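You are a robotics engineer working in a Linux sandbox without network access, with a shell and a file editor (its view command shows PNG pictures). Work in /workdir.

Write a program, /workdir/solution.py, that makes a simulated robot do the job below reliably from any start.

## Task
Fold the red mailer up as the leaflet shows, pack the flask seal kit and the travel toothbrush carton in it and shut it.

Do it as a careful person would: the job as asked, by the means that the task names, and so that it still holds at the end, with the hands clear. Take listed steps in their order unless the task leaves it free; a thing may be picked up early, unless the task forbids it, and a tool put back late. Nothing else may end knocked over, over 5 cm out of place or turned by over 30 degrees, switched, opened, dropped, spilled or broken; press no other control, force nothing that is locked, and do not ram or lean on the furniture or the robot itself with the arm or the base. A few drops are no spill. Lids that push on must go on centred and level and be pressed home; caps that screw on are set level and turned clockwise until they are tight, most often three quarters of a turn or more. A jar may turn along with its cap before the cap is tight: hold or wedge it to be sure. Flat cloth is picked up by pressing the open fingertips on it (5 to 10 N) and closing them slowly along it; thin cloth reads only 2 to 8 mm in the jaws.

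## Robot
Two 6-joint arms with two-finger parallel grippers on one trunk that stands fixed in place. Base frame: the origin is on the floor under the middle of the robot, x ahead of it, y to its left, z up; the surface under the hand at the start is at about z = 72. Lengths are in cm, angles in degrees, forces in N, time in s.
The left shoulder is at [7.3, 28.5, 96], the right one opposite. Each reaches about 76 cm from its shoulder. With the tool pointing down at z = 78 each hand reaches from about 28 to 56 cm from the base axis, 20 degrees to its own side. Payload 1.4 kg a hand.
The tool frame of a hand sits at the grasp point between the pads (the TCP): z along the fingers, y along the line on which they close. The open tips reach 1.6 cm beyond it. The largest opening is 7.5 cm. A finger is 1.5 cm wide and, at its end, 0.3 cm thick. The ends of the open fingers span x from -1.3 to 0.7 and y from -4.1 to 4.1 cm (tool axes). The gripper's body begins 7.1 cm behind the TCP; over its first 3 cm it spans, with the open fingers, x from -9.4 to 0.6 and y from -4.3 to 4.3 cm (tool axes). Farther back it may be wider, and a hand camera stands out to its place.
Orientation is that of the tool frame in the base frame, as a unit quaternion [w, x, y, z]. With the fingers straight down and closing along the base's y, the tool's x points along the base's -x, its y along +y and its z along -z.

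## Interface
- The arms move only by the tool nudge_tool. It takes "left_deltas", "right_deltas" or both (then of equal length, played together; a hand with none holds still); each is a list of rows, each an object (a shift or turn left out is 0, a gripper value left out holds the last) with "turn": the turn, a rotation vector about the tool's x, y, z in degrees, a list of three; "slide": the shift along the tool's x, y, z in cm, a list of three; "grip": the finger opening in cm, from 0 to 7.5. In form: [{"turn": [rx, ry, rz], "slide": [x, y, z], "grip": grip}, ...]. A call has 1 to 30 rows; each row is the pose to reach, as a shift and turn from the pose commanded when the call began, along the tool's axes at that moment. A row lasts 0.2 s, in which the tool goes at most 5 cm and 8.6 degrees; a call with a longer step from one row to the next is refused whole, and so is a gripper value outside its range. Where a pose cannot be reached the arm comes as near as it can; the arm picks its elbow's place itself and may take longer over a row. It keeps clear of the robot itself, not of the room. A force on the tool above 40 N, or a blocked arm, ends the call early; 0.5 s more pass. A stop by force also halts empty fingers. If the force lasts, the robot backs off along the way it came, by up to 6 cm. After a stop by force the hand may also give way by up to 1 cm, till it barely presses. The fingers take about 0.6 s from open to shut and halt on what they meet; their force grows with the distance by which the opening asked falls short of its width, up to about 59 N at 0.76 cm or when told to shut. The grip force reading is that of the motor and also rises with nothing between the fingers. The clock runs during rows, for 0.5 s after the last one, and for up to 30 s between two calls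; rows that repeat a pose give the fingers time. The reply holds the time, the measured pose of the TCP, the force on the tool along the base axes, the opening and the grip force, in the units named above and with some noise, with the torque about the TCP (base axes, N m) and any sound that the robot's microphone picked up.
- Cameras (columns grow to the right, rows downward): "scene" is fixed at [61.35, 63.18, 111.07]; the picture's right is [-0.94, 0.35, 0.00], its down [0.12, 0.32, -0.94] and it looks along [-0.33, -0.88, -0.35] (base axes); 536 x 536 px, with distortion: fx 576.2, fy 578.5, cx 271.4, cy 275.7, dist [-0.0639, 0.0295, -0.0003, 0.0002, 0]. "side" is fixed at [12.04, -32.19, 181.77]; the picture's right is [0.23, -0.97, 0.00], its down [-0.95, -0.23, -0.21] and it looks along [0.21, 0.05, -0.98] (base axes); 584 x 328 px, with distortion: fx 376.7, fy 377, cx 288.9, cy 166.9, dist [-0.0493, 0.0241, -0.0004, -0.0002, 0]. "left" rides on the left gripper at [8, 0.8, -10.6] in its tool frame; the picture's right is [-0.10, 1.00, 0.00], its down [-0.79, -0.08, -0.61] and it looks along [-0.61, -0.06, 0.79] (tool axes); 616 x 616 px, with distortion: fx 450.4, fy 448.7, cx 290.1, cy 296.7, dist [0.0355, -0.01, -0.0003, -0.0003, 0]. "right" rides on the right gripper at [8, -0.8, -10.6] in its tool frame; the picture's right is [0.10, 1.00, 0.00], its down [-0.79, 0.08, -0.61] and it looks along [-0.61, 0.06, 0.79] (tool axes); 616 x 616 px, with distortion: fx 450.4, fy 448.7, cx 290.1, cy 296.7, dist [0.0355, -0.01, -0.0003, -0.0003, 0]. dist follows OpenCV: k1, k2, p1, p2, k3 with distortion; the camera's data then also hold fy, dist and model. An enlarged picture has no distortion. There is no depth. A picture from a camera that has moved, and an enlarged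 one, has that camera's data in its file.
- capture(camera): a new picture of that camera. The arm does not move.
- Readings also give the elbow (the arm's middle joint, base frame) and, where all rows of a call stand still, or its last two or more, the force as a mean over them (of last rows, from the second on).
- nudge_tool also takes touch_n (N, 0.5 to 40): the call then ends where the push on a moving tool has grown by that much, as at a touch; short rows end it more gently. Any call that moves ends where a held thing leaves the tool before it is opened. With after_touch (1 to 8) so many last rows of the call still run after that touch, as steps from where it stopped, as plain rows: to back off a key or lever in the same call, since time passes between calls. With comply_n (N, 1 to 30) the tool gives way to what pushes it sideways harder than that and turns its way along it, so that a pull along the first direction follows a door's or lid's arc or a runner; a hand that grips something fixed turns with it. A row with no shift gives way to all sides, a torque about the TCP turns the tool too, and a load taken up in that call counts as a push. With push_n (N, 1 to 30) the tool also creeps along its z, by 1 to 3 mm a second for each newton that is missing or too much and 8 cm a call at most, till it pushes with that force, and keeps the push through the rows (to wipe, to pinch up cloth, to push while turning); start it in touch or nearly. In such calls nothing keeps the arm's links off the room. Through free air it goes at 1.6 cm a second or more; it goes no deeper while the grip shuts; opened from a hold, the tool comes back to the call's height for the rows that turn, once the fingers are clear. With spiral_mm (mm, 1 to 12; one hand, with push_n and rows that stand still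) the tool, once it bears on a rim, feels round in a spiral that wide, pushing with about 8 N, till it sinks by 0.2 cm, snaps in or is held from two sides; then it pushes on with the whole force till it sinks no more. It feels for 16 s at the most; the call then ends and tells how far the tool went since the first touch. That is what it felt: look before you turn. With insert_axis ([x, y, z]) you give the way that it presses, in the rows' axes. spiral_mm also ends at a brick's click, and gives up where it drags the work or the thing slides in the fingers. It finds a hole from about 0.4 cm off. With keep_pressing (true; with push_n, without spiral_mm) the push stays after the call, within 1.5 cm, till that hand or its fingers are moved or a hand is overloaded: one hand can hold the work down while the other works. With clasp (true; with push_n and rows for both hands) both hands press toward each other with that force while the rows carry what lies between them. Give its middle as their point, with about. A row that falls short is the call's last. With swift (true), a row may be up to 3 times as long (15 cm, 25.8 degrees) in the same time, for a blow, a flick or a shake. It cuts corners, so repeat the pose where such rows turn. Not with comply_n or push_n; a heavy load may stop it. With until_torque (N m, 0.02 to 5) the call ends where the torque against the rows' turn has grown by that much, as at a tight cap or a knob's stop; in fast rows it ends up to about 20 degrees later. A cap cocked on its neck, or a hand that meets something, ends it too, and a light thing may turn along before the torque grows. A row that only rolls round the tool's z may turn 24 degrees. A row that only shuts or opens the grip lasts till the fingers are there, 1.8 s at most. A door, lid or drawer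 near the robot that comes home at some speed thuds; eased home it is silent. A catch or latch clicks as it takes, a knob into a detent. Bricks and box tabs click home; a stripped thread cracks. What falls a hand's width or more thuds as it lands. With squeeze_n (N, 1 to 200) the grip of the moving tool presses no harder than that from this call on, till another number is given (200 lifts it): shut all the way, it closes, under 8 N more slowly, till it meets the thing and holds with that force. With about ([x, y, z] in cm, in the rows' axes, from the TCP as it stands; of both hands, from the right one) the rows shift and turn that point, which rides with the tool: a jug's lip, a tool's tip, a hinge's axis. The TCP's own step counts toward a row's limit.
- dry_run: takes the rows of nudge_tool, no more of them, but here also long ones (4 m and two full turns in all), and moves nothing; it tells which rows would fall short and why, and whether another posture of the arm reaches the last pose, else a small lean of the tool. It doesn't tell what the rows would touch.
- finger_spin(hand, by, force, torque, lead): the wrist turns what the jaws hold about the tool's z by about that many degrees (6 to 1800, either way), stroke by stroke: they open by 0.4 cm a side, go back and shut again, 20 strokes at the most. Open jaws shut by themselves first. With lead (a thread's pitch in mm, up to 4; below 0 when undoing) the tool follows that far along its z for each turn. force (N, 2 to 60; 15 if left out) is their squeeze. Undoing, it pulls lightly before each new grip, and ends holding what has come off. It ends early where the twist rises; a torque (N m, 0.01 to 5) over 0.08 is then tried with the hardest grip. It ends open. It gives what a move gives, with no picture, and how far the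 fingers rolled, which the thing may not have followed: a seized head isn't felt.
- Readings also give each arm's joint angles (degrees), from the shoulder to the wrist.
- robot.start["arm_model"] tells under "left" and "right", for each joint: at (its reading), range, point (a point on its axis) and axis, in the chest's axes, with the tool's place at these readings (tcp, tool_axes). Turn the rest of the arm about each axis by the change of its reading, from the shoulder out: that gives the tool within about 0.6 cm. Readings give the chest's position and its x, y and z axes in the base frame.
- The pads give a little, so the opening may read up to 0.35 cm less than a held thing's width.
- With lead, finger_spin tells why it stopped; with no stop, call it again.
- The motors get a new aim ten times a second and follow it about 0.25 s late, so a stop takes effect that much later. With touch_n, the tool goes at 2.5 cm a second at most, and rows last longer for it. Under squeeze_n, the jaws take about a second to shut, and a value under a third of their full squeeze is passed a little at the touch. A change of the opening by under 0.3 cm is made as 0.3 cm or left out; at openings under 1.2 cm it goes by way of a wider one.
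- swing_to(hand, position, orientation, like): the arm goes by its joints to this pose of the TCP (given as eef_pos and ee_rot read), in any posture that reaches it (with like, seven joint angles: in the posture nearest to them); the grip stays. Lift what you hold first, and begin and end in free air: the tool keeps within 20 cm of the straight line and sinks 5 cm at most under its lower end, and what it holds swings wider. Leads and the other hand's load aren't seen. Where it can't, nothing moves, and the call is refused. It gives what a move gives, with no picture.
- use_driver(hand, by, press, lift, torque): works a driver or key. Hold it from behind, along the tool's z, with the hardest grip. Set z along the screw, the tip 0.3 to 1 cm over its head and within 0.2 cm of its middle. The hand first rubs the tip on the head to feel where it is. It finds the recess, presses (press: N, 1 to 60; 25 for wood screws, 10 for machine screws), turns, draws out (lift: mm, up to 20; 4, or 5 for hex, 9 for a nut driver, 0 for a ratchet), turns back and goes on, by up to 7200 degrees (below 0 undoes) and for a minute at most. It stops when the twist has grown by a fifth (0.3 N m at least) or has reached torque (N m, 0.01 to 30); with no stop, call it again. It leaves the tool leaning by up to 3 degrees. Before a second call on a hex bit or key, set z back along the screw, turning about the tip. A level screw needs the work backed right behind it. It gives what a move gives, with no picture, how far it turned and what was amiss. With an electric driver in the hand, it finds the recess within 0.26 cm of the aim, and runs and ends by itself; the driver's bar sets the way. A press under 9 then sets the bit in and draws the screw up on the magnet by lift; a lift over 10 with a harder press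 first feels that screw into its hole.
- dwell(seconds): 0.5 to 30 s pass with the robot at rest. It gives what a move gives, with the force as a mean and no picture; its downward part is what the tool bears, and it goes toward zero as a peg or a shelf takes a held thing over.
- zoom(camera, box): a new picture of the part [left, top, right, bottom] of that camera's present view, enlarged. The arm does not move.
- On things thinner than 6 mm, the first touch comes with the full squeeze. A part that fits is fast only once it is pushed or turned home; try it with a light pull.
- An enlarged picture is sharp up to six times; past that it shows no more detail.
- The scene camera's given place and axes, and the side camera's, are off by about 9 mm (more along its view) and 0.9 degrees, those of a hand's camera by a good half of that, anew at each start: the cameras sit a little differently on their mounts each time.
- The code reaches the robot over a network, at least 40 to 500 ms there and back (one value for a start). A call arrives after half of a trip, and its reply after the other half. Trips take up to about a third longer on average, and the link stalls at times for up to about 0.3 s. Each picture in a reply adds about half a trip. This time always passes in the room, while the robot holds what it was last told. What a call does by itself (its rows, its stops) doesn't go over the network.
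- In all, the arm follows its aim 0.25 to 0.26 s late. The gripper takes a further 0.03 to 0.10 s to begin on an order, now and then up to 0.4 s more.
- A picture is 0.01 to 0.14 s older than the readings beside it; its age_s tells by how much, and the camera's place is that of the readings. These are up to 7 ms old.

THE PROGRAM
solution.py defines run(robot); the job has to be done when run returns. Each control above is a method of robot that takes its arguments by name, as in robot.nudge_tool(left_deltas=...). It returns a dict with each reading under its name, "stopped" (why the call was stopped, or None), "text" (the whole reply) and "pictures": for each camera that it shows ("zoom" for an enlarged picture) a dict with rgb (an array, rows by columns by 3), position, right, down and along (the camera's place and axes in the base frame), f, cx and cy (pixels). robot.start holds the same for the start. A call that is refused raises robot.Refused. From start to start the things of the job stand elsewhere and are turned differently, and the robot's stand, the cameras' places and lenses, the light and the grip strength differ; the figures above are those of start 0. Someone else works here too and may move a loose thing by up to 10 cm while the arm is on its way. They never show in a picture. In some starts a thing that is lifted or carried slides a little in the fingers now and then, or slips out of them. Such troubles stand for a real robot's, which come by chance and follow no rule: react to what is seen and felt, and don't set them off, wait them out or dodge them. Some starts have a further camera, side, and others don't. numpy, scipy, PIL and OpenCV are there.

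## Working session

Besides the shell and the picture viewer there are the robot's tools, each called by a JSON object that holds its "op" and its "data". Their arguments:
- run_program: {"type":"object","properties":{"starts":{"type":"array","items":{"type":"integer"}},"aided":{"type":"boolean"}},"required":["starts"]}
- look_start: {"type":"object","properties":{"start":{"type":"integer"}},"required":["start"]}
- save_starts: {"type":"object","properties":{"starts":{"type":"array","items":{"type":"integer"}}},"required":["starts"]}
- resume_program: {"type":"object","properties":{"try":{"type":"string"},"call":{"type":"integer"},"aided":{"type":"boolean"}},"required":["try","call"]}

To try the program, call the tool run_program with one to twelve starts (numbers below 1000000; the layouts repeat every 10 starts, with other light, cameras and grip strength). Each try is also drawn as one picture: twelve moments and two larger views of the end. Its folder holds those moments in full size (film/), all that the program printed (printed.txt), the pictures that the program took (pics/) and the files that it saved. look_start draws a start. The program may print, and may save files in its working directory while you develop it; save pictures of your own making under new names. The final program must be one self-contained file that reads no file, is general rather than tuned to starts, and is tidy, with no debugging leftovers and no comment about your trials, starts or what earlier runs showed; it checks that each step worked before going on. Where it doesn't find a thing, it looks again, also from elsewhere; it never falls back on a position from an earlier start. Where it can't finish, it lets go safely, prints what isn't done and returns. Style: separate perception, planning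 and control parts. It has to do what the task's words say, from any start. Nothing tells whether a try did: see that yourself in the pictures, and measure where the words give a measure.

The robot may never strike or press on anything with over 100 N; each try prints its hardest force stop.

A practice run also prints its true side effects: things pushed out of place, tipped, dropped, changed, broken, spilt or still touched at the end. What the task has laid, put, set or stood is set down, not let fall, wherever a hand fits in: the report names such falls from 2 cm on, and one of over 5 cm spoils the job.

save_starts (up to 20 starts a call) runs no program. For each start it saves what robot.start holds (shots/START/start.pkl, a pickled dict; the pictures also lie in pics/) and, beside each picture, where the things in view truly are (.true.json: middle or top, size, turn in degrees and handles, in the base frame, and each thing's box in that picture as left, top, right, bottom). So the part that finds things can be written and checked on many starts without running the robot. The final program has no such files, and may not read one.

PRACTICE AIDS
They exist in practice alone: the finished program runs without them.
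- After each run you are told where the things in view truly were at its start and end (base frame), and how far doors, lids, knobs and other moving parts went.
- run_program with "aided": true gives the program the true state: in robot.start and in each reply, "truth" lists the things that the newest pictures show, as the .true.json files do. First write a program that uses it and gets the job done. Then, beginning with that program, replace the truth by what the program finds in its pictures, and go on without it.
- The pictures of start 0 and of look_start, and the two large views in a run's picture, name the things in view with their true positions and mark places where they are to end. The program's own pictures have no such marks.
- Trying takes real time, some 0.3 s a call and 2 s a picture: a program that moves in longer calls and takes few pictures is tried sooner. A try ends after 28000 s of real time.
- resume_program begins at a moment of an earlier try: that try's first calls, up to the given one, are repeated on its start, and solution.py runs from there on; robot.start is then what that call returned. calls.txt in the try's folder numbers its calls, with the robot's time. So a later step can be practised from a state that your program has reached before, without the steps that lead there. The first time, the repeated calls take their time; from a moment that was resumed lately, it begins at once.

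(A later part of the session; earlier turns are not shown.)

```bash
cd /workdir; ls; wc -l src/* dev/*.py dev/mk; cat dev/mk; cat dev/lg
```

```text
__pycache__
dev
mont.py
pics
runs
shots
solution.py
src
start0
summ.py
   117 src/a_geom.py
   205 src/b_robot.py
   105 src/c_box.py
   340 src/d_see.py
   102 src/e_plan.py
   151 src/f_rig.py
   288 src/g_moves.py
   113 src/h_look.py
    95 src/i_skills.py
   459 src/j_job.py
    11 dev/a1.py
    29 dev/a2.py
     9 dev/a3.py
    18 dev/a4.py
     8 dev/base0.py
    20 dev/cam.py
    24 dev/e1.py
    30 dev/e10.py
    10 dev/e11.py
    14 dev/e12.py
    28 dev/e13.py
    32 dev/e14.py
    10 dev/e15.py
     7 dev/e16.py
    25 dev/e17.py
    53 dev/e18.py
    17 dev/e19.py
    14 dev/e2.py
    16 dev/e20.py
     8 dev/e21.py
    18 dev/e3.py
    17 dev/e4.py
    20 dev/e5.py
    11 dev/e6.py
    25 dev/e7.py
    19 dev/e8.py
    11 dev/e9.py
    19 dev/geo.py
    73 dev/lib_body.py
    92 dev/lib_box.py
   148 dev/lib_exp.py
    72 dev/lib_fit0.py
   126 dev/lib_geom.py
    36 dev/mock.py
    33 dev/mock2.py
    15 dev/rect.py
     5 dev/s4.py
    22 dev/t_chk.py
    28 dev/t_dp.py
    21 dev/t_dp2.py
     5 dev/t_env.py
    20 dev/t_see.py
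    33 dev/tools.py
     9 dev/v.py
    37 dev/x_pic.py
    57 dev/x_shim.py
    29 dev/y_drag.py
    30 dev/y_ears.py
    36 dev/y_items.py
    86 dev/y_lid.py
    70 dev/y_side.py
    93 dev/y_walls.py
   102 dev/z_dev.py
     3 dev/mk
  3779 total
#!/bin/bash
# dev/mk "RESUME=None; LAST=9; VERBOSE=()"
cd /workdir; (cat src/[a-j]_*.py dev/z_dev.py; echo "RESUME=None; LAST=9; VERBOSE=()"; echo "$1") > solution.py; python3 -m py_compile solution.py
#!/bin/bash
d=$(ls -d /workdir/runs/* | tail -1); [ -n "$1" ] && d=$(ls -d /workdir/runs/$(printf %03d $1)_*); cat $(find $d -name log.txt) | sed 's/front_ear/fe/g; s/back_ear/be/g'
```

```bash
cd /workdir; cat src/a_geom.py src/b_robot.py src/c_box.py
```

```text
import itertools
import math
import re
from collections import namedtuple
from functools import partial

import cv2
import numpy as np
from scipy.optimize import least_squares
from scipy.spatial.transform import Rotation

TABLE_Z = 72.0
UP = np.array([0.0, 0.0, 1.0])


class Trouble(Exception):
    """A step that could not be done."""


# ===========================================================================
# Geometry (cm and degrees; poses are 4 x 4 matrices, single or stacked)
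# ===========================================================================

def sind(deg):
    return np.sin(np.radians(deg))


def cosd(deg):
    return np.cos(np.radians(deg))


def bearing(x, y):
    return np.degrees(np.arctan2(y, x))


def wrap(deg):
    return (deg + 180.0) % 360.0 - 180.0


def unit(v):
    v = np.asarray(v, float)
    return v / np.linalg.norm(v, axis=-1, keepdims=True)


def rot(axis, deg):
    x, y, z = unit(axis)
    K = np.array([[0, -z, y], [z, 0, -x], [-y, x, 0]])
    a = np.radians(np.asarray(deg, float))[..., None, None]
    return np.eye(3) + np.sin(a) * K + (1 - np.cos(a)) * (K @ K)


def rotvec(R):
    return Rotation.from_matrix(R).as_rotvec(degrees=True)


def from_rotvec(v):
    return Rotation.from_rotvec(np.array(v, float), degrees=True).as_matrix()


def pose(R=np.eye(3), p=(0, 0, 0)):
    R, p = np.asarray(R, float), np.asarray(p, float)
    T = np.zeros(np.broadcast_shapes(R.shape[:-2], p.shape[:-1]) + (4, 4))
    T[..., :3, :3], T[..., :3, 3], T[..., 3, 3] = R, p, 1
    return T


def inv(T):
    R = T[..., :3, :3].swapaxes(-1, -2)
    return pose(R, -(R @ T[..., :3, 3:])[..., 0])


def apply(T, P):
    P = np.asarray(P, float)
    if P.ndim == 1:
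        return T[..., :3, :3] @ P + T[..., :3, 3]
    return P @ T[..., :3, :3].swapaxes(-1, -2) + T[..., None, :3, 3]


def turn_about(point, axis, deg):
    R = rot(axis, deg)
    point = np.asarray(point, float)
    return pose(R, point - R @ point)


def shifted(T, d):
    return pose(T[..., :3, :3], T[..., :3, 3] + np.asarray(d, float))


def on_table(x, y, yaw):
    return pose(rot(UP, yaw), (x, y, TABLE_Z))


def blend(A, B, s, point=(0, 0, 0)):
    """The pose part of the way from A to B, with the given point of it moving in a straight line."""
    R = A[:3, :3] @ from_rotvec(s * rotvec(A[:3, :3].T @ B[:3, :3]))
    return pose(R, (1 - s) * apply(A, point) + s * apply(B, point) - R @ np.asarray(point, float))


def gap(A, B):
    """Distance and angle between two poses."""
    return (float(np.linalg.norm(A[:3, 3] - B[:3, 3])),
            float(np.linalg.norm(rotvec(A[:3, :3].T @ B[:3, :3]))))


def nearest_rotation(M):
    u, _, vt = np.linalg.svd(np.asarray(M, float))
    return u @ vt


def hand(lean_x, lean_y, camera):
    """Tool axes: fingers down with the camera toward a bearing, then the wrist leant toward +x and +y."""
    return from_rotvec((-lean_y, lean_x, 0)) @ rot(UP, camera) @ np.diag([1.0, -1.0, -1.0])


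def placed(R, point, target):
    """The pose with axes R that has its own `point` at `target`."""
    return pose(R, np.asarray(target, float) - R @ np.asarray(point, float))


# ===========================================================================
# The robot: kinematics, the errors of its readings, and its bulk
# ===========================================================================

TIP = np.array([-0.2, 0.0, 1.6])
FULL_OPEN = 7.5
JOINT_STIFFNESS = np.array([80.0, 80.0, 80.0, 13.0, 12.0, 13.0])
JOINT_STICTION = np.array([0.17, 0.42, 0.28, 0.25, 0.28, 0.22])


class Kinematics:
    """One arm: shoulder yaw, three pitches, wrist yaw and roll, from the robot's own description."""

    def __init__(self, model, chest):
        keep = [0, 1, 3, 4, 5, 6]
        self.at = np.array(model['at'], float)[keep]
        self.range = np.array(model['range'], float)[keep]
        self.point = np.array(model['point'], float)[keep] + chest
        self.axis = unit(np.array(model['axis'], float)[keep])
        self.tool = pose(nearest_rotation(np.transpose(model['tool_axes'])), np.add(model['tcp'], chest))
        T, p, axes = self.chain([0, 0, 90, 0, 90, 0])
        centre = np.array([p[4, 0], p[0, 1], p[5, 2]])
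        self.sense = np.sign(axes[0, 2])
        self.wrist = apply(inv(T), centre) * (1, 0, 1)
        self.shoulder = (p[1, 0] - p[0, 0], p[1, 2])
        self.links = (p[2, 2] - p[1, 2], np.linalg.norm(p[3] - p[2]), centre[0] - p[3, 0])
        self.crook = bearing(p[3, 0] - p[2, 0], p[3, 2] - p[2, 2])

    def chain(self, q):
        """Tool pose, and each joint's point and axis, at the joint angles q."""
        q = np.asarray(q, float)
        T = pose(p=np.zeros(q.shape[:-1] + (3,)))
        points, axes = [], []
        for i in range(6):
            points.append(apply(T, self.point[i]))
            axes.append(T[..., :3, :3] @ self.axis[i])
            T = T @ turn_about(self.point[i], self.axis[i], q[..., i] - self.at[i])
        return T @ self.tool, np.stack(points, -2), np.stack(axes, -2)

    def solve(self, T):
        """Joint angles for a tool pose; beyond the arm's length the elbow comes out of its range."""
        upper, fore, last = self.links
        d = apply(T, self.wrist) - self.point[0]
        yaw = bearing(d[..., 0], d[..., 1])
        R = rot(UP, -yaw) @ T[..., :3, :3]
        x, z = R[..., 0], R[..., 2]
        pitch = bearing(z[..., 0], -z[..., 2])
        out = np.hypot(d[..., 0], d[..., 1]) - self.shoulder[0] - last * cosd(pitch)
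        up = d[..., 2] + self.point[0, 2] - self.shoulder[1] + last * sind(pitch)
        c = (out ** 2 + up ** 2 - upper ** 2 - fore ** 2) / (2 * upper * fore)
        bend = np.degrees(np.arccos(np.clip(c, -1, 1)))
        shoulder = 90 - bearing(out, up) - bearing(upper + fore * cosd(bend), fore * sind(bend))
        elbow = bend + self.crook - 100 * np.maximum(c - 1, 0)
        x0 = np.stack([-sind(pitch), 0 * pitch, -cosd(pitch)], -1)
        roll = bearing((x * x0).sum(-1), (x * np.cross(z, x0)).sum(-1))
        swing = np.degrees(np.arcsin(np.clip(-z[..., 1], -1, 1)))
        return np.stack([self.sense * yaw, shoulder, elbow, wrap(pitch - shoulder - elbow + 90),
                         90 + self.sense * swing, self.sense * roll], -1)

    def margin(self, q):
        """Degrees left to the nearest end of a joint; a nearly straight elbow counts as one."""
        low = np.maximum(self.range[:, 0], (-180, -180, self.crook + 12, -180, 12, -180))
        high = np.minimum(self.range[:, 1], (180, 180, 180, 180, 168, 180))
        return np.minimum(q - low, high - q).min(-1)

    def gravity(self, q):
        """Rough torque of the arm's own weight on each joint (N m)."""
        T, points, axes = self.chain(q)
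        torque = np.zeros(np.shape(q))
        for mass, centre, joint in ((1.5, points[..., 1:3, :].mean(-2), 1), (1.0, points[..., 2:4, :].mean(-2), 2),
                                    (0.4, points[..., 4, :], 3), (1.0, apply(T, (-4.3, 0, -10)), 5)):
            moment = (np.cross(centre[..., None, :] - points, -0.0981 * mass * UP) * axes).sum(-1)
            torque[..., :joint + 1] += moment[..., :joint + 1]
        return torque


class Errors:
    """How an arm truly lies against its readings: joint offsets, sag, its base and its camera's mount."""

    SPREAD = np.array([1.0, 1.0, 1.0, 3.5, 2.0, 2.0] + [0.35, 0.35, 0.7] + [0.5] * 3
                      + [0.01, 0.1, 0.1, 0.3, 0.3, 0.3] + [0.8] * 3 + [1.5, 0.4, 0.4])

    def __init__(self, kin, values=None):
        self.kin = kin
        self.values = np.zeros(24) if values is None else np.asarray(values, float)
        v = self.values
        self.offset, self.sag = v[:6], v[12:18]
        self.mount = pose(from_rotvec(v[9:12]), v[6:9])
        R = from_rotvec(v[18:21])
        self.base = pose(R, v[21:24] + kin.point[0] - R @ kin.point[0])

    def true_joints(self, q):
        return q + self.offset + self.sag * self.kin.gravity(q)

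    def true_pose(self, q):
        return self.base @ self.kin.chain(self.true_joints(q))[0]

    def readings(self, T):
        """The joint readings at which the tool truly has the pose T."""
        q = self.kin.solve(inv(self.base) @ T)
        return q - self.offset - self.sag * self.kin.gravity(q - self.offset)


def _finger_balls():
    """Balls [x, y, z, radius] that fill a finger whose pad lies in the plane y = 0."""
    balls = []
    for z, back, thick in ((1.38, -0.9, 0.3), (0.9, -1.3, 0.4), (0.3, -1.8, 0.55), (-0.4, -2.3, 0.75),
                           (-1.3, -3.0, 1.05), (-2.4, -4.0, 1.5), (-3.7, -5.7, 2.1), (-5.6, -9.4, 2.7)):
        r = max(thick / 2, 0.2)
        count = max(2, math.ceil((0.55 - back - 2 * r) / (1.8 * r)) + 1)
        balls += [(x, thick / 2, z, r) for x in np.linspace(back + r, 0.55 - r, count)]
    return np.array(balls)


def _palm_balls():
    balls = [(x, y, -8.5, 1.5) for x in (-8.0, -5.6, -3.2, -0.8) for y in (-2.9, -1.0, 1.0, 2.9)]
    balls += [(-4.3, 0, z, 3.1) for z in (-11.5, -14.0, -16.5, -19.0)]
    balls += [(x, 0.15 * x, -11.5, 1.0) for x in (0.0, 1.6, 3.2, 4.8, 6.4)]
    return np.array(balls + [(8.6, 1.3, -11.2, 1.9)])


FINGER_BALLS, PALM_BALLS = _finger_balls(), _palm_balls()
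FINGERS = 2 * len(FINGER_BALLS)
NO_LOAD = np.tile((-4.3, 0.0, -12.0), (5, 1))
BALL_RADII = np.r_[FINGER_BALLS[:, 3], FINGER_BALLS[:, 3], PALM_BALLS[:, 3], [1.5] * 5, [3.6] * 7, 3.2, 3.2, 3.0]
BALL_DEPTH = np.r_[FINGER_BALLS[:, 2], FINGER_BALLS[:, 2], np.full(len(BALL_RADII) - FINGERS, -10.0)]


def finger_centres(opening):
    finger = FINGER_BALLS[:, :3] + np.multiply.outer(opening, (0, 0.5, 0))[..., None, :]
    return np.concatenate([finger, finger * (1, -1, 1)], -2)


def resting(R, opening, point, target):
    """The pose with axes R that has `point` over the target and its lowest fingertip at the target's height."""
    T = placed(R, point, target)
    lowest = (apply(T, finger_centres(opening))[:, 2] - BALL_RADII[:FINGERS]).min()
    return shifted(T, (target[2] - lowest) * UP)


def camera_pose(picture):
    return pose(nearest_rotation(np.column_stack([picture[axis] for axis in ('right', 'down', 'along')])),
                picture['position'])


class Arm:
    """What is known of one arm: where it is, and what it was last told."""

    def __init__(self, name, start):
        self.name = name
        self.side = 1 if name == 'left' else -1
        self.kin = Kinematics(start['arm_model'][name], np.array(start['chest position'], float))
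        self.errors = Errors(self.kin)
        self.load = NO_LOAD
        self.read(start)
        self.forget_aim()
        self.mount = inv(self.raw) @ camera_pose(start['pictures'][name])

    def read(self, reply):
        w, x, y, z = reply[self.name + '_ee_rot']
        self.raw = pose(Rotation.from_quat((x, y, z, w)).as_matrix(), reply[self.name + '_eef_pos'])
        self.q = self.kin.solve(self.raw)
        self.pose = self.errors.true_pose(self.q)
        self.force = np.array(reply.get(self.name + '_mean force', reply[self.name + '_wrist_force']))
        self.opening = reply[self.name + '_grip_width']
        self.squeeze = reply[self.name + '_finger_force']

    def forget_aim(self):
        self.sent, self.aim = self.raw, self.pose
        self.push, self.point, self.grip = np.zeros(3), TIP, self.opening
        self.wanted, self.lead = self.q, np.zeros(6)

    def recalibrate(self, errors):
        self.errors = errors
        self.pose, self.aim = errors.true_pose(self.q), errors.true_pose(self.wanted)

    def camera(self, T):
        return T @ self.mount @ self.errors.mount

    def margin(self, T):
        return self.kin.margin(self.errors.readings(T))

    def order(self, T, push):
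        """The next pose to ask for, so that the soft, sticky arm gets to the true pose T and exerts `push`."""
        q = self.errors.readings(T)
        self.lead = np.clip(self.lead + 2.5 * (q - self.wanted), -JOINT_STICTION, JOINT_STICTION)
        self.wanted = q
        _, points, axes = self.kin.chain(q + self.errors.offset)
        torque = np.cross(axes, apply(T, self.point) - points) @ push / 100
        q = q + self.lead + np.degrees(torque / JOINT_STIFFNESS)
        return self.kin.chain(np.clip(q, self.kin.range[:, 0] + 1, self.kin.range[:, 1] - 1))[0]

    def balls(self, T, opening):
        """Centres of the balls that fill the fingers, hand, load and forearm (radii: BALL_RADII)."""
        _, points, _ = self.kin.chain(self.kin.solve(T))
        elbow, pitch = points[..., 2, :], points[..., 3, :]
        centre = apply(T, self.kin.wrist)
        out = unit(points[..., 4, :] - centre)
        arm = [elbow + s * (pitch - elbow) for s in np.linspace(0, 1, 7)]
        arm += [centre + 5 * out, centre + 8 * out, (pitch + centre + 7 * out) / 2]
        fingers = apply(T, finger_centres(np.broadcast_to(opening, T.shape[:-2])))
        palm = apply(T, np.concatenate([PALM_BALLS[:, :3] * (1, self.side, 1), self.load]))
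        return np.concatenate([fingers, palm, np.stack(arm, -2)], -2)


# ===========================================================================
# The mailer: u runs to its right, v to its back, w up; origin under the base's middle
# ===========================================================================

CARD = 0.26


def _mirror(points):
    return [(-u, v) for u, v in reversed(points)]


def _panels():
    """name: (parent, point on the crease, crease axis, outline on the flat blank); the base can tip on its rear crease."""
    notch = [(1.08 * math.cos(a), -11.45 + 1.08 * math.sin(a)) for a in np.linspace(math.pi, 0, 7)]
    corner = [(6.07 + 2.2 * math.cos(a), 25.0 + 2.2 * math.sin(a)) for a in np.linspace(0, math.pi / 2, 5)]
    panels = {
        'base': (None, (0, 5.15), (-1, 0), [(-9.84, -5.15), (9.84, -5.15), (9.84, 5.15), (-9.84, 5.15)]),
        'front': ('base', (0, -5.15), (-1, 0),
                  [(-9.55, -11.45)] + notch + [(9.55, -11.45), (9.55, -5.15), (-9.55, -5.15)]),
        'back': ('base', (0, 5.15), (1, 0), [(-9.55, 5.15), (9.55, 5.15), (9.55, 11.5), (-9.55, 11.5)]),
        'lid': ('back', (0, 11.5), (1, 0), [(-8.75, 11.5), (8.75, 11.5), (8.75, 21.35), (-8.75, 21.35)]),
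        'flap': ('lid', (0, 21.3), (1, 0), [(-8.27, 21.3), (8.27, 21.3)] + corner + _mirror(corner)),
    }
    ear = [(9.5, 5.5), (13.8, 5.5), (14.25, 5.95), (14.25, 9.66), (11.8, 11.11), (9.5, 11.28)]
    sided = {
        'front_ear': ('front', 9.5, [(u, -v) for u, v in reversed(ear)]),
        'back_ear': ('back', 9.5, ear),
        'outer': ('base', 9.84, [(9.84, -5.31), (16.17, -5.31), (16.17, 5.31), (9.84, 5.31)]),
        'top': ('outer', 16.13, [(16.13, -4.88), (16.8, -4.86), (16.8, 4.86), (16.13, 4.88)]),
        'inner': ('top', 16.8, [(16.8, -4.86), (22.97, -4.56), (22.97, 4.56), (16.8, 4.86)]),
        'wing': ('lid', 8.69, [(8.69, 11.8), (9.63, 11.9), (10.47, 12.23), (11.36, 12.79), (12.45, 13.79),
                               (13.24, 14.72), (14.12, 16.05), (14.12, 18.85), (8.69, 20.9)]),
    }
    for side, s in (('R', 1), ('L', -1)):
        for name, (parent, u, outline) in sided.items():
            parent = parent + side if parent in sided else parent
            panels[name + side] = (parent, (s * u, 0), (0, -s), outline if s > 0 else _mirror(outline))
    return panels


PANELS = _panels()
OUTLINE = np.array([(u, v, 0) for panel in PANELS.values() for u, v in panel[3]])


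def _carried(crease):
    """The panels that move with a crease."""
    return [crease] + [name for child in PANELS if PANELS[child][0] == crease for name in _carried(child)]


CARRIED = {name: _carried(name) for name in PANELS}


def panel_frames(angles):
    """Each panel's map from the flat blank into the box's frame."""
    frames = {}
    for name, (parent, point, axis, _) in PANELS.items():
        frames[name] = frames.get(parent, np.eye(4)) @ turn_about((*point, CARD / 2), (*axis, 0), angles[name])
    return frames


def _hull(outline):
    """Outward edge normals and offsets of an outline's convex hull."""
    corners = cv2.convexHull(np.array(outline, np.float32))[:, 0].astype(float)
    normals = unit((np.roll(corners, -1, 0) - corners)[:, ::-1] * (1, -1))
    normals *= np.sign(((corners - corners.mean(0)) * normals).sum(1))[:, None]
    return normals, (normals * corners).sum(1)


HULLS = {name: _hull(panel[3]) for name, panel in PANELS.items()}


class Mailer:
    """Where the mailer lies and how far each crease is bent."""

    def __init__(self, x, y, yaw, angles=None):
        self.x, self.y, self.yaw = float(x), float(y), float(wrap(yaw))
        self.angles = dict(dict.fromkeys(PANELS, 0.0), **(angles or {}))
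        self.pose = on_table(x, y, yaw)

    def bent(self, **angles):
        return Mailer(self.x, self.y, self.yaw, dict(self.angles, **angles))

    def at(self, x, y, yaw):
        return Mailer(x, y, yaw, self.angles)

    def frames(self):
        return {name: self.pose @ F for name, F in panel_frames(self.angles).items()}

    def gaps(self, points):
        """Distance of the points from each panel."""
        result = {}
        for name, F in self.frames().items():
            P = apply(inv(F), points)
            normals, offsets = HULLS[name]
            beside = np.maximum((P[..., :2] @ normals.T - offsets).max(-1), 0)
            result[name] = np.hypot(beside, np.maximum(np.abs(P[..., 2] - CARD / 2) - CARD / 2, 0))
        return result


Article = namedtuple('Article', 'name hue size')
Item = namedtuple('Item', 'pose size')
KIT = Article('flask seal kit', 'green', (7.5, 5.2, 1.8))
CARTON = Article('travel toothbrush carton', 'purple', (12.5, 3.2, 1.8))
```

```bash
cd /workdir; cat src/d_see.py
```

```text
# ===========================================================================
# Perception
# ===========================================================================

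GOOD_FIT = 2.0


def sample(image, pixels):
    """Values of an image at pixels of any shape; zero outside it."""
    flat = np.asarray(pixels, np.float32).reshape(-1, 2)
    padded = np.concatenate([flat, np.zeros((-len(flat) % 1024 + 1024, 2), np.float32)]).reshape(-1, 1024, 2)
    values = cv2.remap(np.asarray(image, np.float32), padded, None, cv2.INTER_LINEAR)
    return values.ravel()[:len(flat)].reshape(np.shape(pixels)[:-1])


def grown(mask, radius):
    return cv2.distanceTransform(np.uint8(~mask), cv2.DIST_L2, 5) <= max(radius, 1)


def closed(mask, radius):
    return ~grown(~grown(mask, radius), radius)


def opened(mask, radius):
    return ~closed(~mask, radius)


class Picture:
    """A picture, sorted by colour; `pose` maps its camera's axes (right, down, along) into the base frame."""

    def __init__(self, data, arms, camera):
        self.pose = camera_pose(data)
        self.arm = next((arm for arm in arms if arm.name == camera), None)
        if self.arm:
            self.q = self.arm.kin.solve(self.pose @ inv(self.arm.mount))
            self.pose = self.arm.camera(self.arm.errors.true_pose(self.q))
        self.given = self.pose
        self.f = np.array([data['f'], data.get('fy', data['f'])], float)
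        self.c = np.array([data['cx'], data['cy']], float)
        self.dist = np.zeros(5) if data.get('dist') is None else np.asarray(data['dist'], float)
        self.shape = data['rgb'].shape[:2]
        self.hidden = self._behind(arms)
        self._sort(cv2.GaussianBlur(data['rgb'].astype(np.float32), (0, 0), 0.9))

    def _behind(self, arms):
        """Where the robot's own arms stand in the way."""
        mask = np.zeros(self.shape, np.uint8)
        for arm in arms:
            centres = arm.balls(arm.pose, arm.opening)
            margin = 0.3 if arm is self.arm else 1.5
            for pixel, depth, radius in zip(self.project(centres), self.depth(centres), BALL_RADII):
                if depth > radius + 2 and np.abs(pixel - self.c).max() < 1.1 * self.f[0]:
                    size = (radius + margin) * self.f[0] / depth
                    cv2.circle(mask, tuple(pixel.astype(int).tolist()), int(size), 1, -1)
        return mask > 0

    def _sort(self, rgb):
        level = rgb.min(2)
        plain = (level > 0.62 * rgb.max(2)) & ~self.hidden
        bright = plain & (level >= np.percentile(level[plain], 50)) if plain.any() else ~plain
        r, g, b = np.moveaxis(rgb / np.maximum(np.median(rgb[bright], 0), 60), 2, 0)
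        least, most = np.minimum(np.minimum(r, g), b), np.maximum(np.maximum(r, g), b)
        if self.arm:
            black = opened((most < 0.5) & (most < 1.22 * least + 0.03), 4)
            self.hidden |= grown(black & grown(self.hidden, 60), 5)
        self.redness = r - 0.55 * (g + b)
        self.red = (r > 1.65 * np.maximum(g, b) + 0.02) & ~self.hidden
        self.light = (least > 0.5) & (least > 0.65 * most) & ~self.hidden
        self.hues = {'green': (g > 1.2 * r + 0.02) & (b < 1.25 * g) & (b > 1.1 * r) & (g < 0.65) & ~self.hidden,
                     'purple': (b > 1.5 * g + 0.03) & (r > 1.15 * g) & (b > 1.15 * r) & ~self.hidden}

    def depth(self, points):
        return (points - self.pose[:3, 3]) @ self.pose[:3, 2]

    def scale(self, point):
        """Pixels to the centimetre at a point."""
        return self.f[0] / max(np.linalg.norm(point - self.pose[:3, 3]), 10.0)

    def project(self, points):
        Q = (points - self.pose[:3, 3]) @ self.pose[:3, :3]
        x, y = np.moveaxis(Q[..., :2] / np.maximum(Q[..., 2:], 0.5), -1, 0)
        k1, k2, p1, p2, k3 = self.dist
        r2 = np.minimum(x * x + y * y, 1.5)
        radial = 1 + r2 * (k1 + r2 * (k2 + r2 * k3))
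        return np.stack([x * radial + 2 * p1 * x * y + p2 * (r2 + 2 * x * x),
                         y * radial + 2 * p2 * x * y + p1 * (r2 + 2 * y * y)], -1) * self.f + self.c

    def on_level(self, pixels, z):
        """Where the rays through the pixels meet a level plane."""
        K = np.array([[self.f[0], 0, self.c[0]], [0, self.f[1], self.c[1]], [0, 0, 1]])
        xy = cv2.undistortPoints(np.asarray(pixels, float).reshape(-1, 1, 2), K, self.dist).reshape(-1, 2)
        rays = np.column_stack([xy, np.ones(len(xy))]) @ self.pose[:3, :3].T
        return self.pose[:3, 3] + rays * (z - self.pose[2, 3]) / np.minimum(rays[:, 2:], -1e-3)

    def paint(self, polygons):
        mask = np.zeros(self.shape, np.uint8)
        for points in polygons:
            cv2.fillPoly(mask, [np.clip(16 * self.project(points), -1e5, 1e5).astype(np.int32)], 1, shift=4)
        return mask > 0


def best_overlap(points, views, middle, reach, steps):
    """The [x, y, yaw] near `middle` at which a thing's points fall on the most evidence, and their mean evidence.

    `views` pairs pictures with images that are positive where the thing shows and negative where it does not.
    """
    xs, ys, yaws = [m + s * np.arange(-math.ceil(r / s), math.ceil(r / s) + 1) for m, r, s in zip(middle, reach, steps)]
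    places = np.array([(x, y, TABLE_Z) for x in xs for y in ys])
    scores = np.array([sum(sample(evidence, picture.project(points @ rot(UP, yaw).T + places[:, None])).mean(1)
                           for picture, evidence in views) for yaw in yaws])
    turn, place = np.unravel_index(scores.argmax(), scores.shape)
    return (*places[place, :2], yaws[turn]), scores.max()


def _rim(outline, step=0.4):
    """Points all round an outline, and its direction at each."""
    points, directions = [], []
    for a, b in zip(np.array(outline), np.roll(outline, -1, 0)):
        count = max(1, int(np.linalg.norm(b - a) / step))
        points += [(*(a + (i + 0.5) / count * (b - a)), 0) for i in range(count)]
        directions += [(*unit(b - a), 0)] * count
    return np.array(points), np.array(directions)


def _speckle(outline, step=2.0):
    """Points spread evenly over an outline's inside."""
    grid = itertools.product(np.arange(-23, 24, step), np.arange(-10.6, 28, step))
    inside = [(u, v, CARD) for u, v in grid if cv2.pointPolygonTest(np.float32(outline), (u, v), False) > 0]
    return np.reshape(inside, (-1, 3))


RIMS = {name: _rim(panel[3]) for name, panel in PANELS.items()}
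SPECKLES = {name: _speckle(panel[3]) for name, panel in PANELS.items()}


def facing(box, picture):
    """Each panel's frame, moved to that face of the card which the camera sees."""
    eye = picture.pose[:3, 3]
    return {name: shifted(F, CARD * F[:3, 2] * ((eye - F[:3, 3]) @ F[:3, 2] > CARD / 2))
            for name, F in box.frames().items()}


def silhouette(box, picture):
    return picture.paint([apply(F, np.insert(PANELS[name][3], 2, 0, 1)) for name, F in facing(box, picture).items()])


def search_mailer(box, pictures, reach, steps):
    """The mailer, bent as it is, at the place within reach where it covers the most red."""
    points = np.concatenate([apply(F, SPECKLES[name]) for name, F in panel_frames(box.angles).items()])
    views = [(p, cv2.blur(p.red - 1.0 * p.light, (5, 5))) for p in pictures]
    place, score = best_overlap(points, views, (box.x, box.y, box.yaw), reach, steps)
    return box.at(*place), score


def misfit(box, pictures):
    """The area (cm2) by which the mailer's silhouette and the red in the pictures disagree."""
    area = 0.0
    for picture in pictures:
        model, scale = silhouette(box, picture), picture.scale(box.pose[:3, 3])
        _, labels = cv2.connectedComponents(opened(picture.red, 1).astype(np.uint8))
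        attached = np.isin(labels, labels[model & (labels > 0)])
        area += opened(attached & ~model | model & picture.light, 0.3 * scale).sum() / scale ** 2
    return area


def match_edges(box, picture, reach):
    """Points of the mailer's silhouette, each paired with the nearest place across it where red ends.

    Returns the points, their panels, their distances from those places in pixels, and how the distances
    change as the points move.
    """
    frames, model = facing(box, picture), silhouette(box, picture)
    panels = np.concatenate([[name] * len(RIMS[name][0]) for name in frames])
    points = np.concatenate([apply(F, RIMS[name][0]) for name, F in frames.items()])
    along = np.concatenate([RIMS[name][1] @ F[:3, :3].T for name, F in frames.items()])
    pixels = picture.project(points)
    normals = unit(picture.project(points + 0.05 * along) - pixels + 1e-9)[:, ::-1] * (1, -1)
    beside = np.array([2.0, 0.45 * picture.scale(box.pose[:3, 3]) + 2])[:, None, None] * normals
    ahead, behind = sample(model, pixels + beside) > 0.5, sample(model, pixels - beside) > 0.5
    keep = (ahead[0] & ~behind.any(0) | behind[0] & ~ahead.any(0)) & (picture.depth(points) > 4)
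    normals[ahead[0]] *= -1
    points, panels, pixels, normals = points[keep], panels[keep], pixels[keep], normals[keep]

    offsets = np.arange(-reach - 3, reach + 4)
    lines = pixels[:, None] + offsets[:, None] * normals[:, None]
    redness, red, clear = (sample(image, lines) for image in (picture.redness, picture.red, ~picture.hidden))
    drop = redness[:, :-2] - redness[:, 2:]
    before, peak, after = drop[:, 1:-3], drop[:, 2:-2], drop[:, 3:-1]
    good = ((peak >= before) & (peak > after) & (peak > 0.035) & (red[:, :-6] > 0.5) & (red[:, 6:] < 0.5)
            & (clear[:, 6:] > 0.99))
    found = np.flatnonzero(good.any(1))
    at = np.where(good, np.abs(offsets[3:-3]), np.inf)[found].argmin(1)
    before, peak, after = before[found, at], peak[found, at], after[found, at]
    distances = offsets[3:-3][at] + 0.5 * (before - after) / (before - 2 * peak + after)
    slopes = [((picture.project(points[found] + 0.01 * e) - pixels[found]) * normals[found]).sum(1) for e in np.eye(3)]
    return points[found], panels[found], distances, np.transpose(slopes) / 0.01


def fit_mailer(expected, pictures, spreads, shake=(0.06, 0.12), reaches=(24, 16, 10, 6, 4, 3)):
    """Fit the mailer's edges to the pictures.

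    `spreads` tells how far its place, its yaw and its creases may be from what is expected, `shake` the same of
    the cameras, which are moved too. Returns the mailer and the covariance of the unknowns, the cameras' last.
    """
    creases = [name for name in spreads if name in PANELS]
    own = 3 + len(creases)
    prior = np.diag(1 / np.square([spreads['place']] * 2 + [spreads['yaw']] + [spreads[name] for name in creases]
                                  + list(np.repeat(shake, 3)) * len(pictures)))
    x, box = np.zeros(len(prior)), expected
    for picture in pictures:
        picture.pose = picture.given
    for reach in reaches:
        frames, rows, distances = box.frames(), [], []
        for i, picture in enumerate(pictures):
            points, panels, d, slopes = match_edges(box, picture, reach)
            J = np.zeros((len(d), len(x)))
            J[:, :2], J[:, 2] = slopes[:, :2], np.radians(np.cross(points - box.pose[:3, 3], slopes)[:, 2])
            for j, name in enumerate(creases):
                _, point, axis, _ = PANELS[name]
                levers = np.cross(points - apply(frames[name], (*point, CARD / 2)), slopes)
                J[:, 3 + j] = np.radians(levers @ frames[name][:3, :2] @ axis) * np.isin(panels, CARRIED[name])
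            J[:, own + 6 * i:own + 6 * i + 6] = -np.hstack(
                [slopes, np.radians(np.cross(points - picture.pose[:3, 3], slopes))])
            rows.append(J)
            distances.append(d)
        J, distances, step = np.concatenate(rows), np.concatenate(distances), np.zeros(len(x))
        for _ in range(6):
            weights = 0.25 / (max(0.7, reach / 6) ** 2 + (distances - J @ step) ** 2)
            H = J.T @ (J * weights[:, None]) + prior
            step = np.linalg.solve(H, J.T @ (weights * distances) - prior @ x)
        x += step
        box = expected.at(expected.x + x[0], expected.y + x[1], expected.yaw + x[2]).bent(
            **{name: expected.angles[name] + change for name, change in zip(creases, x[3:])})
        for picture, change in zip(pictures, x[own:].reshape(-1, 6)):
            picture.pose = pose(from_rotvec(change[3:]) @ picture.given[:3, :3], picture.given[:3, 3] + change[:3])
    return box, np.linalg.inv(H)


def track_mailer(expected, pictures, doubts):
    """The mailer in the pictures, and its misfit; `doubts` are the spreads of creases that may be far off."""
    spreads = dict({name: 2.5 if abs(a) > 12 else 1.0 for name, a in expected.angles.items()}, place=1.5, yaw=4.0)
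    spreads.update(dict({'base': 0.3}, **doubts))

    def fitted(start):
        box, _ = fit_mailer(start, pictures, spreads)
        return misfit(box, pictures), box

    def better(best, start):
        other = fitted(start)
        return other if other[0] < best[0] - 0.5 else best

    best = fitted(expected)
    if best[0] > GOOD_FIT:
        best = better(best, search_mailer(expected, pictures, (12, 12, 30), (1.2, 1.2, 5))[0])
    for name in [name for name in doubts if name in PANELS] * 2:
        if best[0] > GOOD_FIT:
            box = best[1]
            best = better(best, min((box.bent(**{name: a}) for a in range(0, 121, 8)), key=lambda b: misfit(b, pictures)))
    return best[1], best[0]


def search_item(article, picture, level=TABLE_Z):
    """The places in a picture where the article may be lying at that level, each with its fit (up to 1)."""
    length, width, height = article.size
    left, found = opened(picture.hues[article.hue], 1), []
    while left.any() and len(found) < 3:
        _, labels, stats, centroids = cv2.connectedComponentsWithStats(np.uint8(left))
        label = 1 + stats[1:, cv2.CC_STAT_AREA].argmax()
        scale = picture.scale(picture.on_level(centroids[label], level + height)[0])
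        patch = left & grown(labels == label, 0.5 * length * scale)
        left = left & ~patch
        spot = picture.on_level(np.argwhere(patch).mean(0)[::-1], level + height)[0]
        if patch.sum() < 2 * scale ** 2 or not (15 < spot[0] < 75 and abs(spot[1]) < 70):
            found.append((0.0, None))
            continue
        ground = picture.light | picture.red
        body = closed(~ground & ~picture.hidden, 0.5 * scale) & grown(patch, 2.2 * scale)
        views = [(picture, cv2.blur(body - 1.0 * (ground & ~body), (3, 3)))]
        options = []
        for size, doubt in (((length, width, height), 0.0), ((length, height, width), 0.06)):
            points = size * np.array(list(itertools.product(np.linspace(-0.49, 0.49, 21),
                                                            np.linspace(-0.48, 0.48, 11), (0, 1))))
            points += (level - TABLE_Z) * UP
            place, _ = best_overlap(points[::3], views, (*spot[:2], 0), (4, 4, 90), (0.7, 0.7, 12))
            place, score = best_overlap(points, views, place, (0.75, 0.75, 8), (0.15, 0.15, 2))
            item = Item(pose(rot(UP, place[2]), (*place[:2], level + size[2] / 2)), np.array(size))
            covered = (picture.paint([outline_of(item, picture)]) & body).sum() / max(body.sum(), 1)
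            options.append((min(score, covered) - doubt, item))
        found.append(max(options, key=lambda option: option[0]))
    return [(score, item) for score, item in found if score > 0.25]


def outline_of(item, picture):
    """Those corners of an item that bound it in a picture."""
    corners = apply(item.pose, np.array(list(itertools.product((-0.5, 0.5), repeat=3))) * item.size)
    return corners[cv2.convexHull(np.float32(picture.project(corners)), returnPoints=False).ravel()]


Sighting = namedtuple('Sighting', 'arm q camera weight')


def sight_blank(picture, box):
    """Where a hand's camera stood, in the frame of the flat blank that it shows; None if that is not clear."""
    box, _ = search_mailer(box, [picture], (10, 10, 12), (1.25, 1.25, 4))
    box, covariance = fit_mailer(box, [picture], {'place': 1e-3, 'yaw': 1e-3}, (2.0, 4.0),
                                 (40, 30, 22, 16, 10, 6, 4, 3, 3))
    covariance = covariance[3:, 3:]
    if np.diag(covariance)[:3].max() > 0.3 ** 2 or misfit(box, [picture]) > 6:
        return None
    turn = np.kron(np.eye(2), box.pose[:3, :3])
    covariance = turn.T @ covariance @ turn + np.diag(np.repeat([0.04, 0.08], 3) ** 2)
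    return Sighting(picture.arm, picture.q, inv(box.pose) @ picture.pose, np.linalg.inv(np.linalg.cholesky(covariance)))


def calibrate(arms, sightings, box):
    """The errors of each arm and the blank's place that explain the sightings, and how badly each is explained."""
    count = len(Errors.SPREAD)

    def unpack(x):
        return ({arm: Errors(arm.kin, x[3 + count * i:3 + count * (i + 1)]) for i, arm in enumerate(arms)},
                box.at(*(x[:3] + (box.x, box.y, box.yaw))))

    def misses(x):
        errors, blank = unpack(x)
        result = []
        for arm in arms:
            own = [s for s in sightings if s.arm is arm]
            if own:
                C = inv(blank.pose) @ errors[arm].true_pose(np.array([s.q for s in own])) @ arm.mount @ errors[arm].mount
                seen = np.array([s.camera for s in own])
                d = np.hstack([C[:, :3, 3] - seen[:, :3, 3], rotvec(C[:, :3, :3] @ inv(seen)[:, :3, :3])])
                result += [s.weight @ row for s, row in zip(own, d)]
        return np.array(result)

    spread = np.r_[20, 20, 40, np.tile(Errors.SPREAD, len(arms))]
    x = least_squares(lambda x: np.r_[misses(x).ravel(), x / spread], np.zeros(len(spread)), x_scale=spread,
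                      loss='soft_l1', f_scale=2.5, max_nfev=40).x
    return (*unpack(x), np.sqrt(np.mean(misses(x) ** 2, 1)))
```

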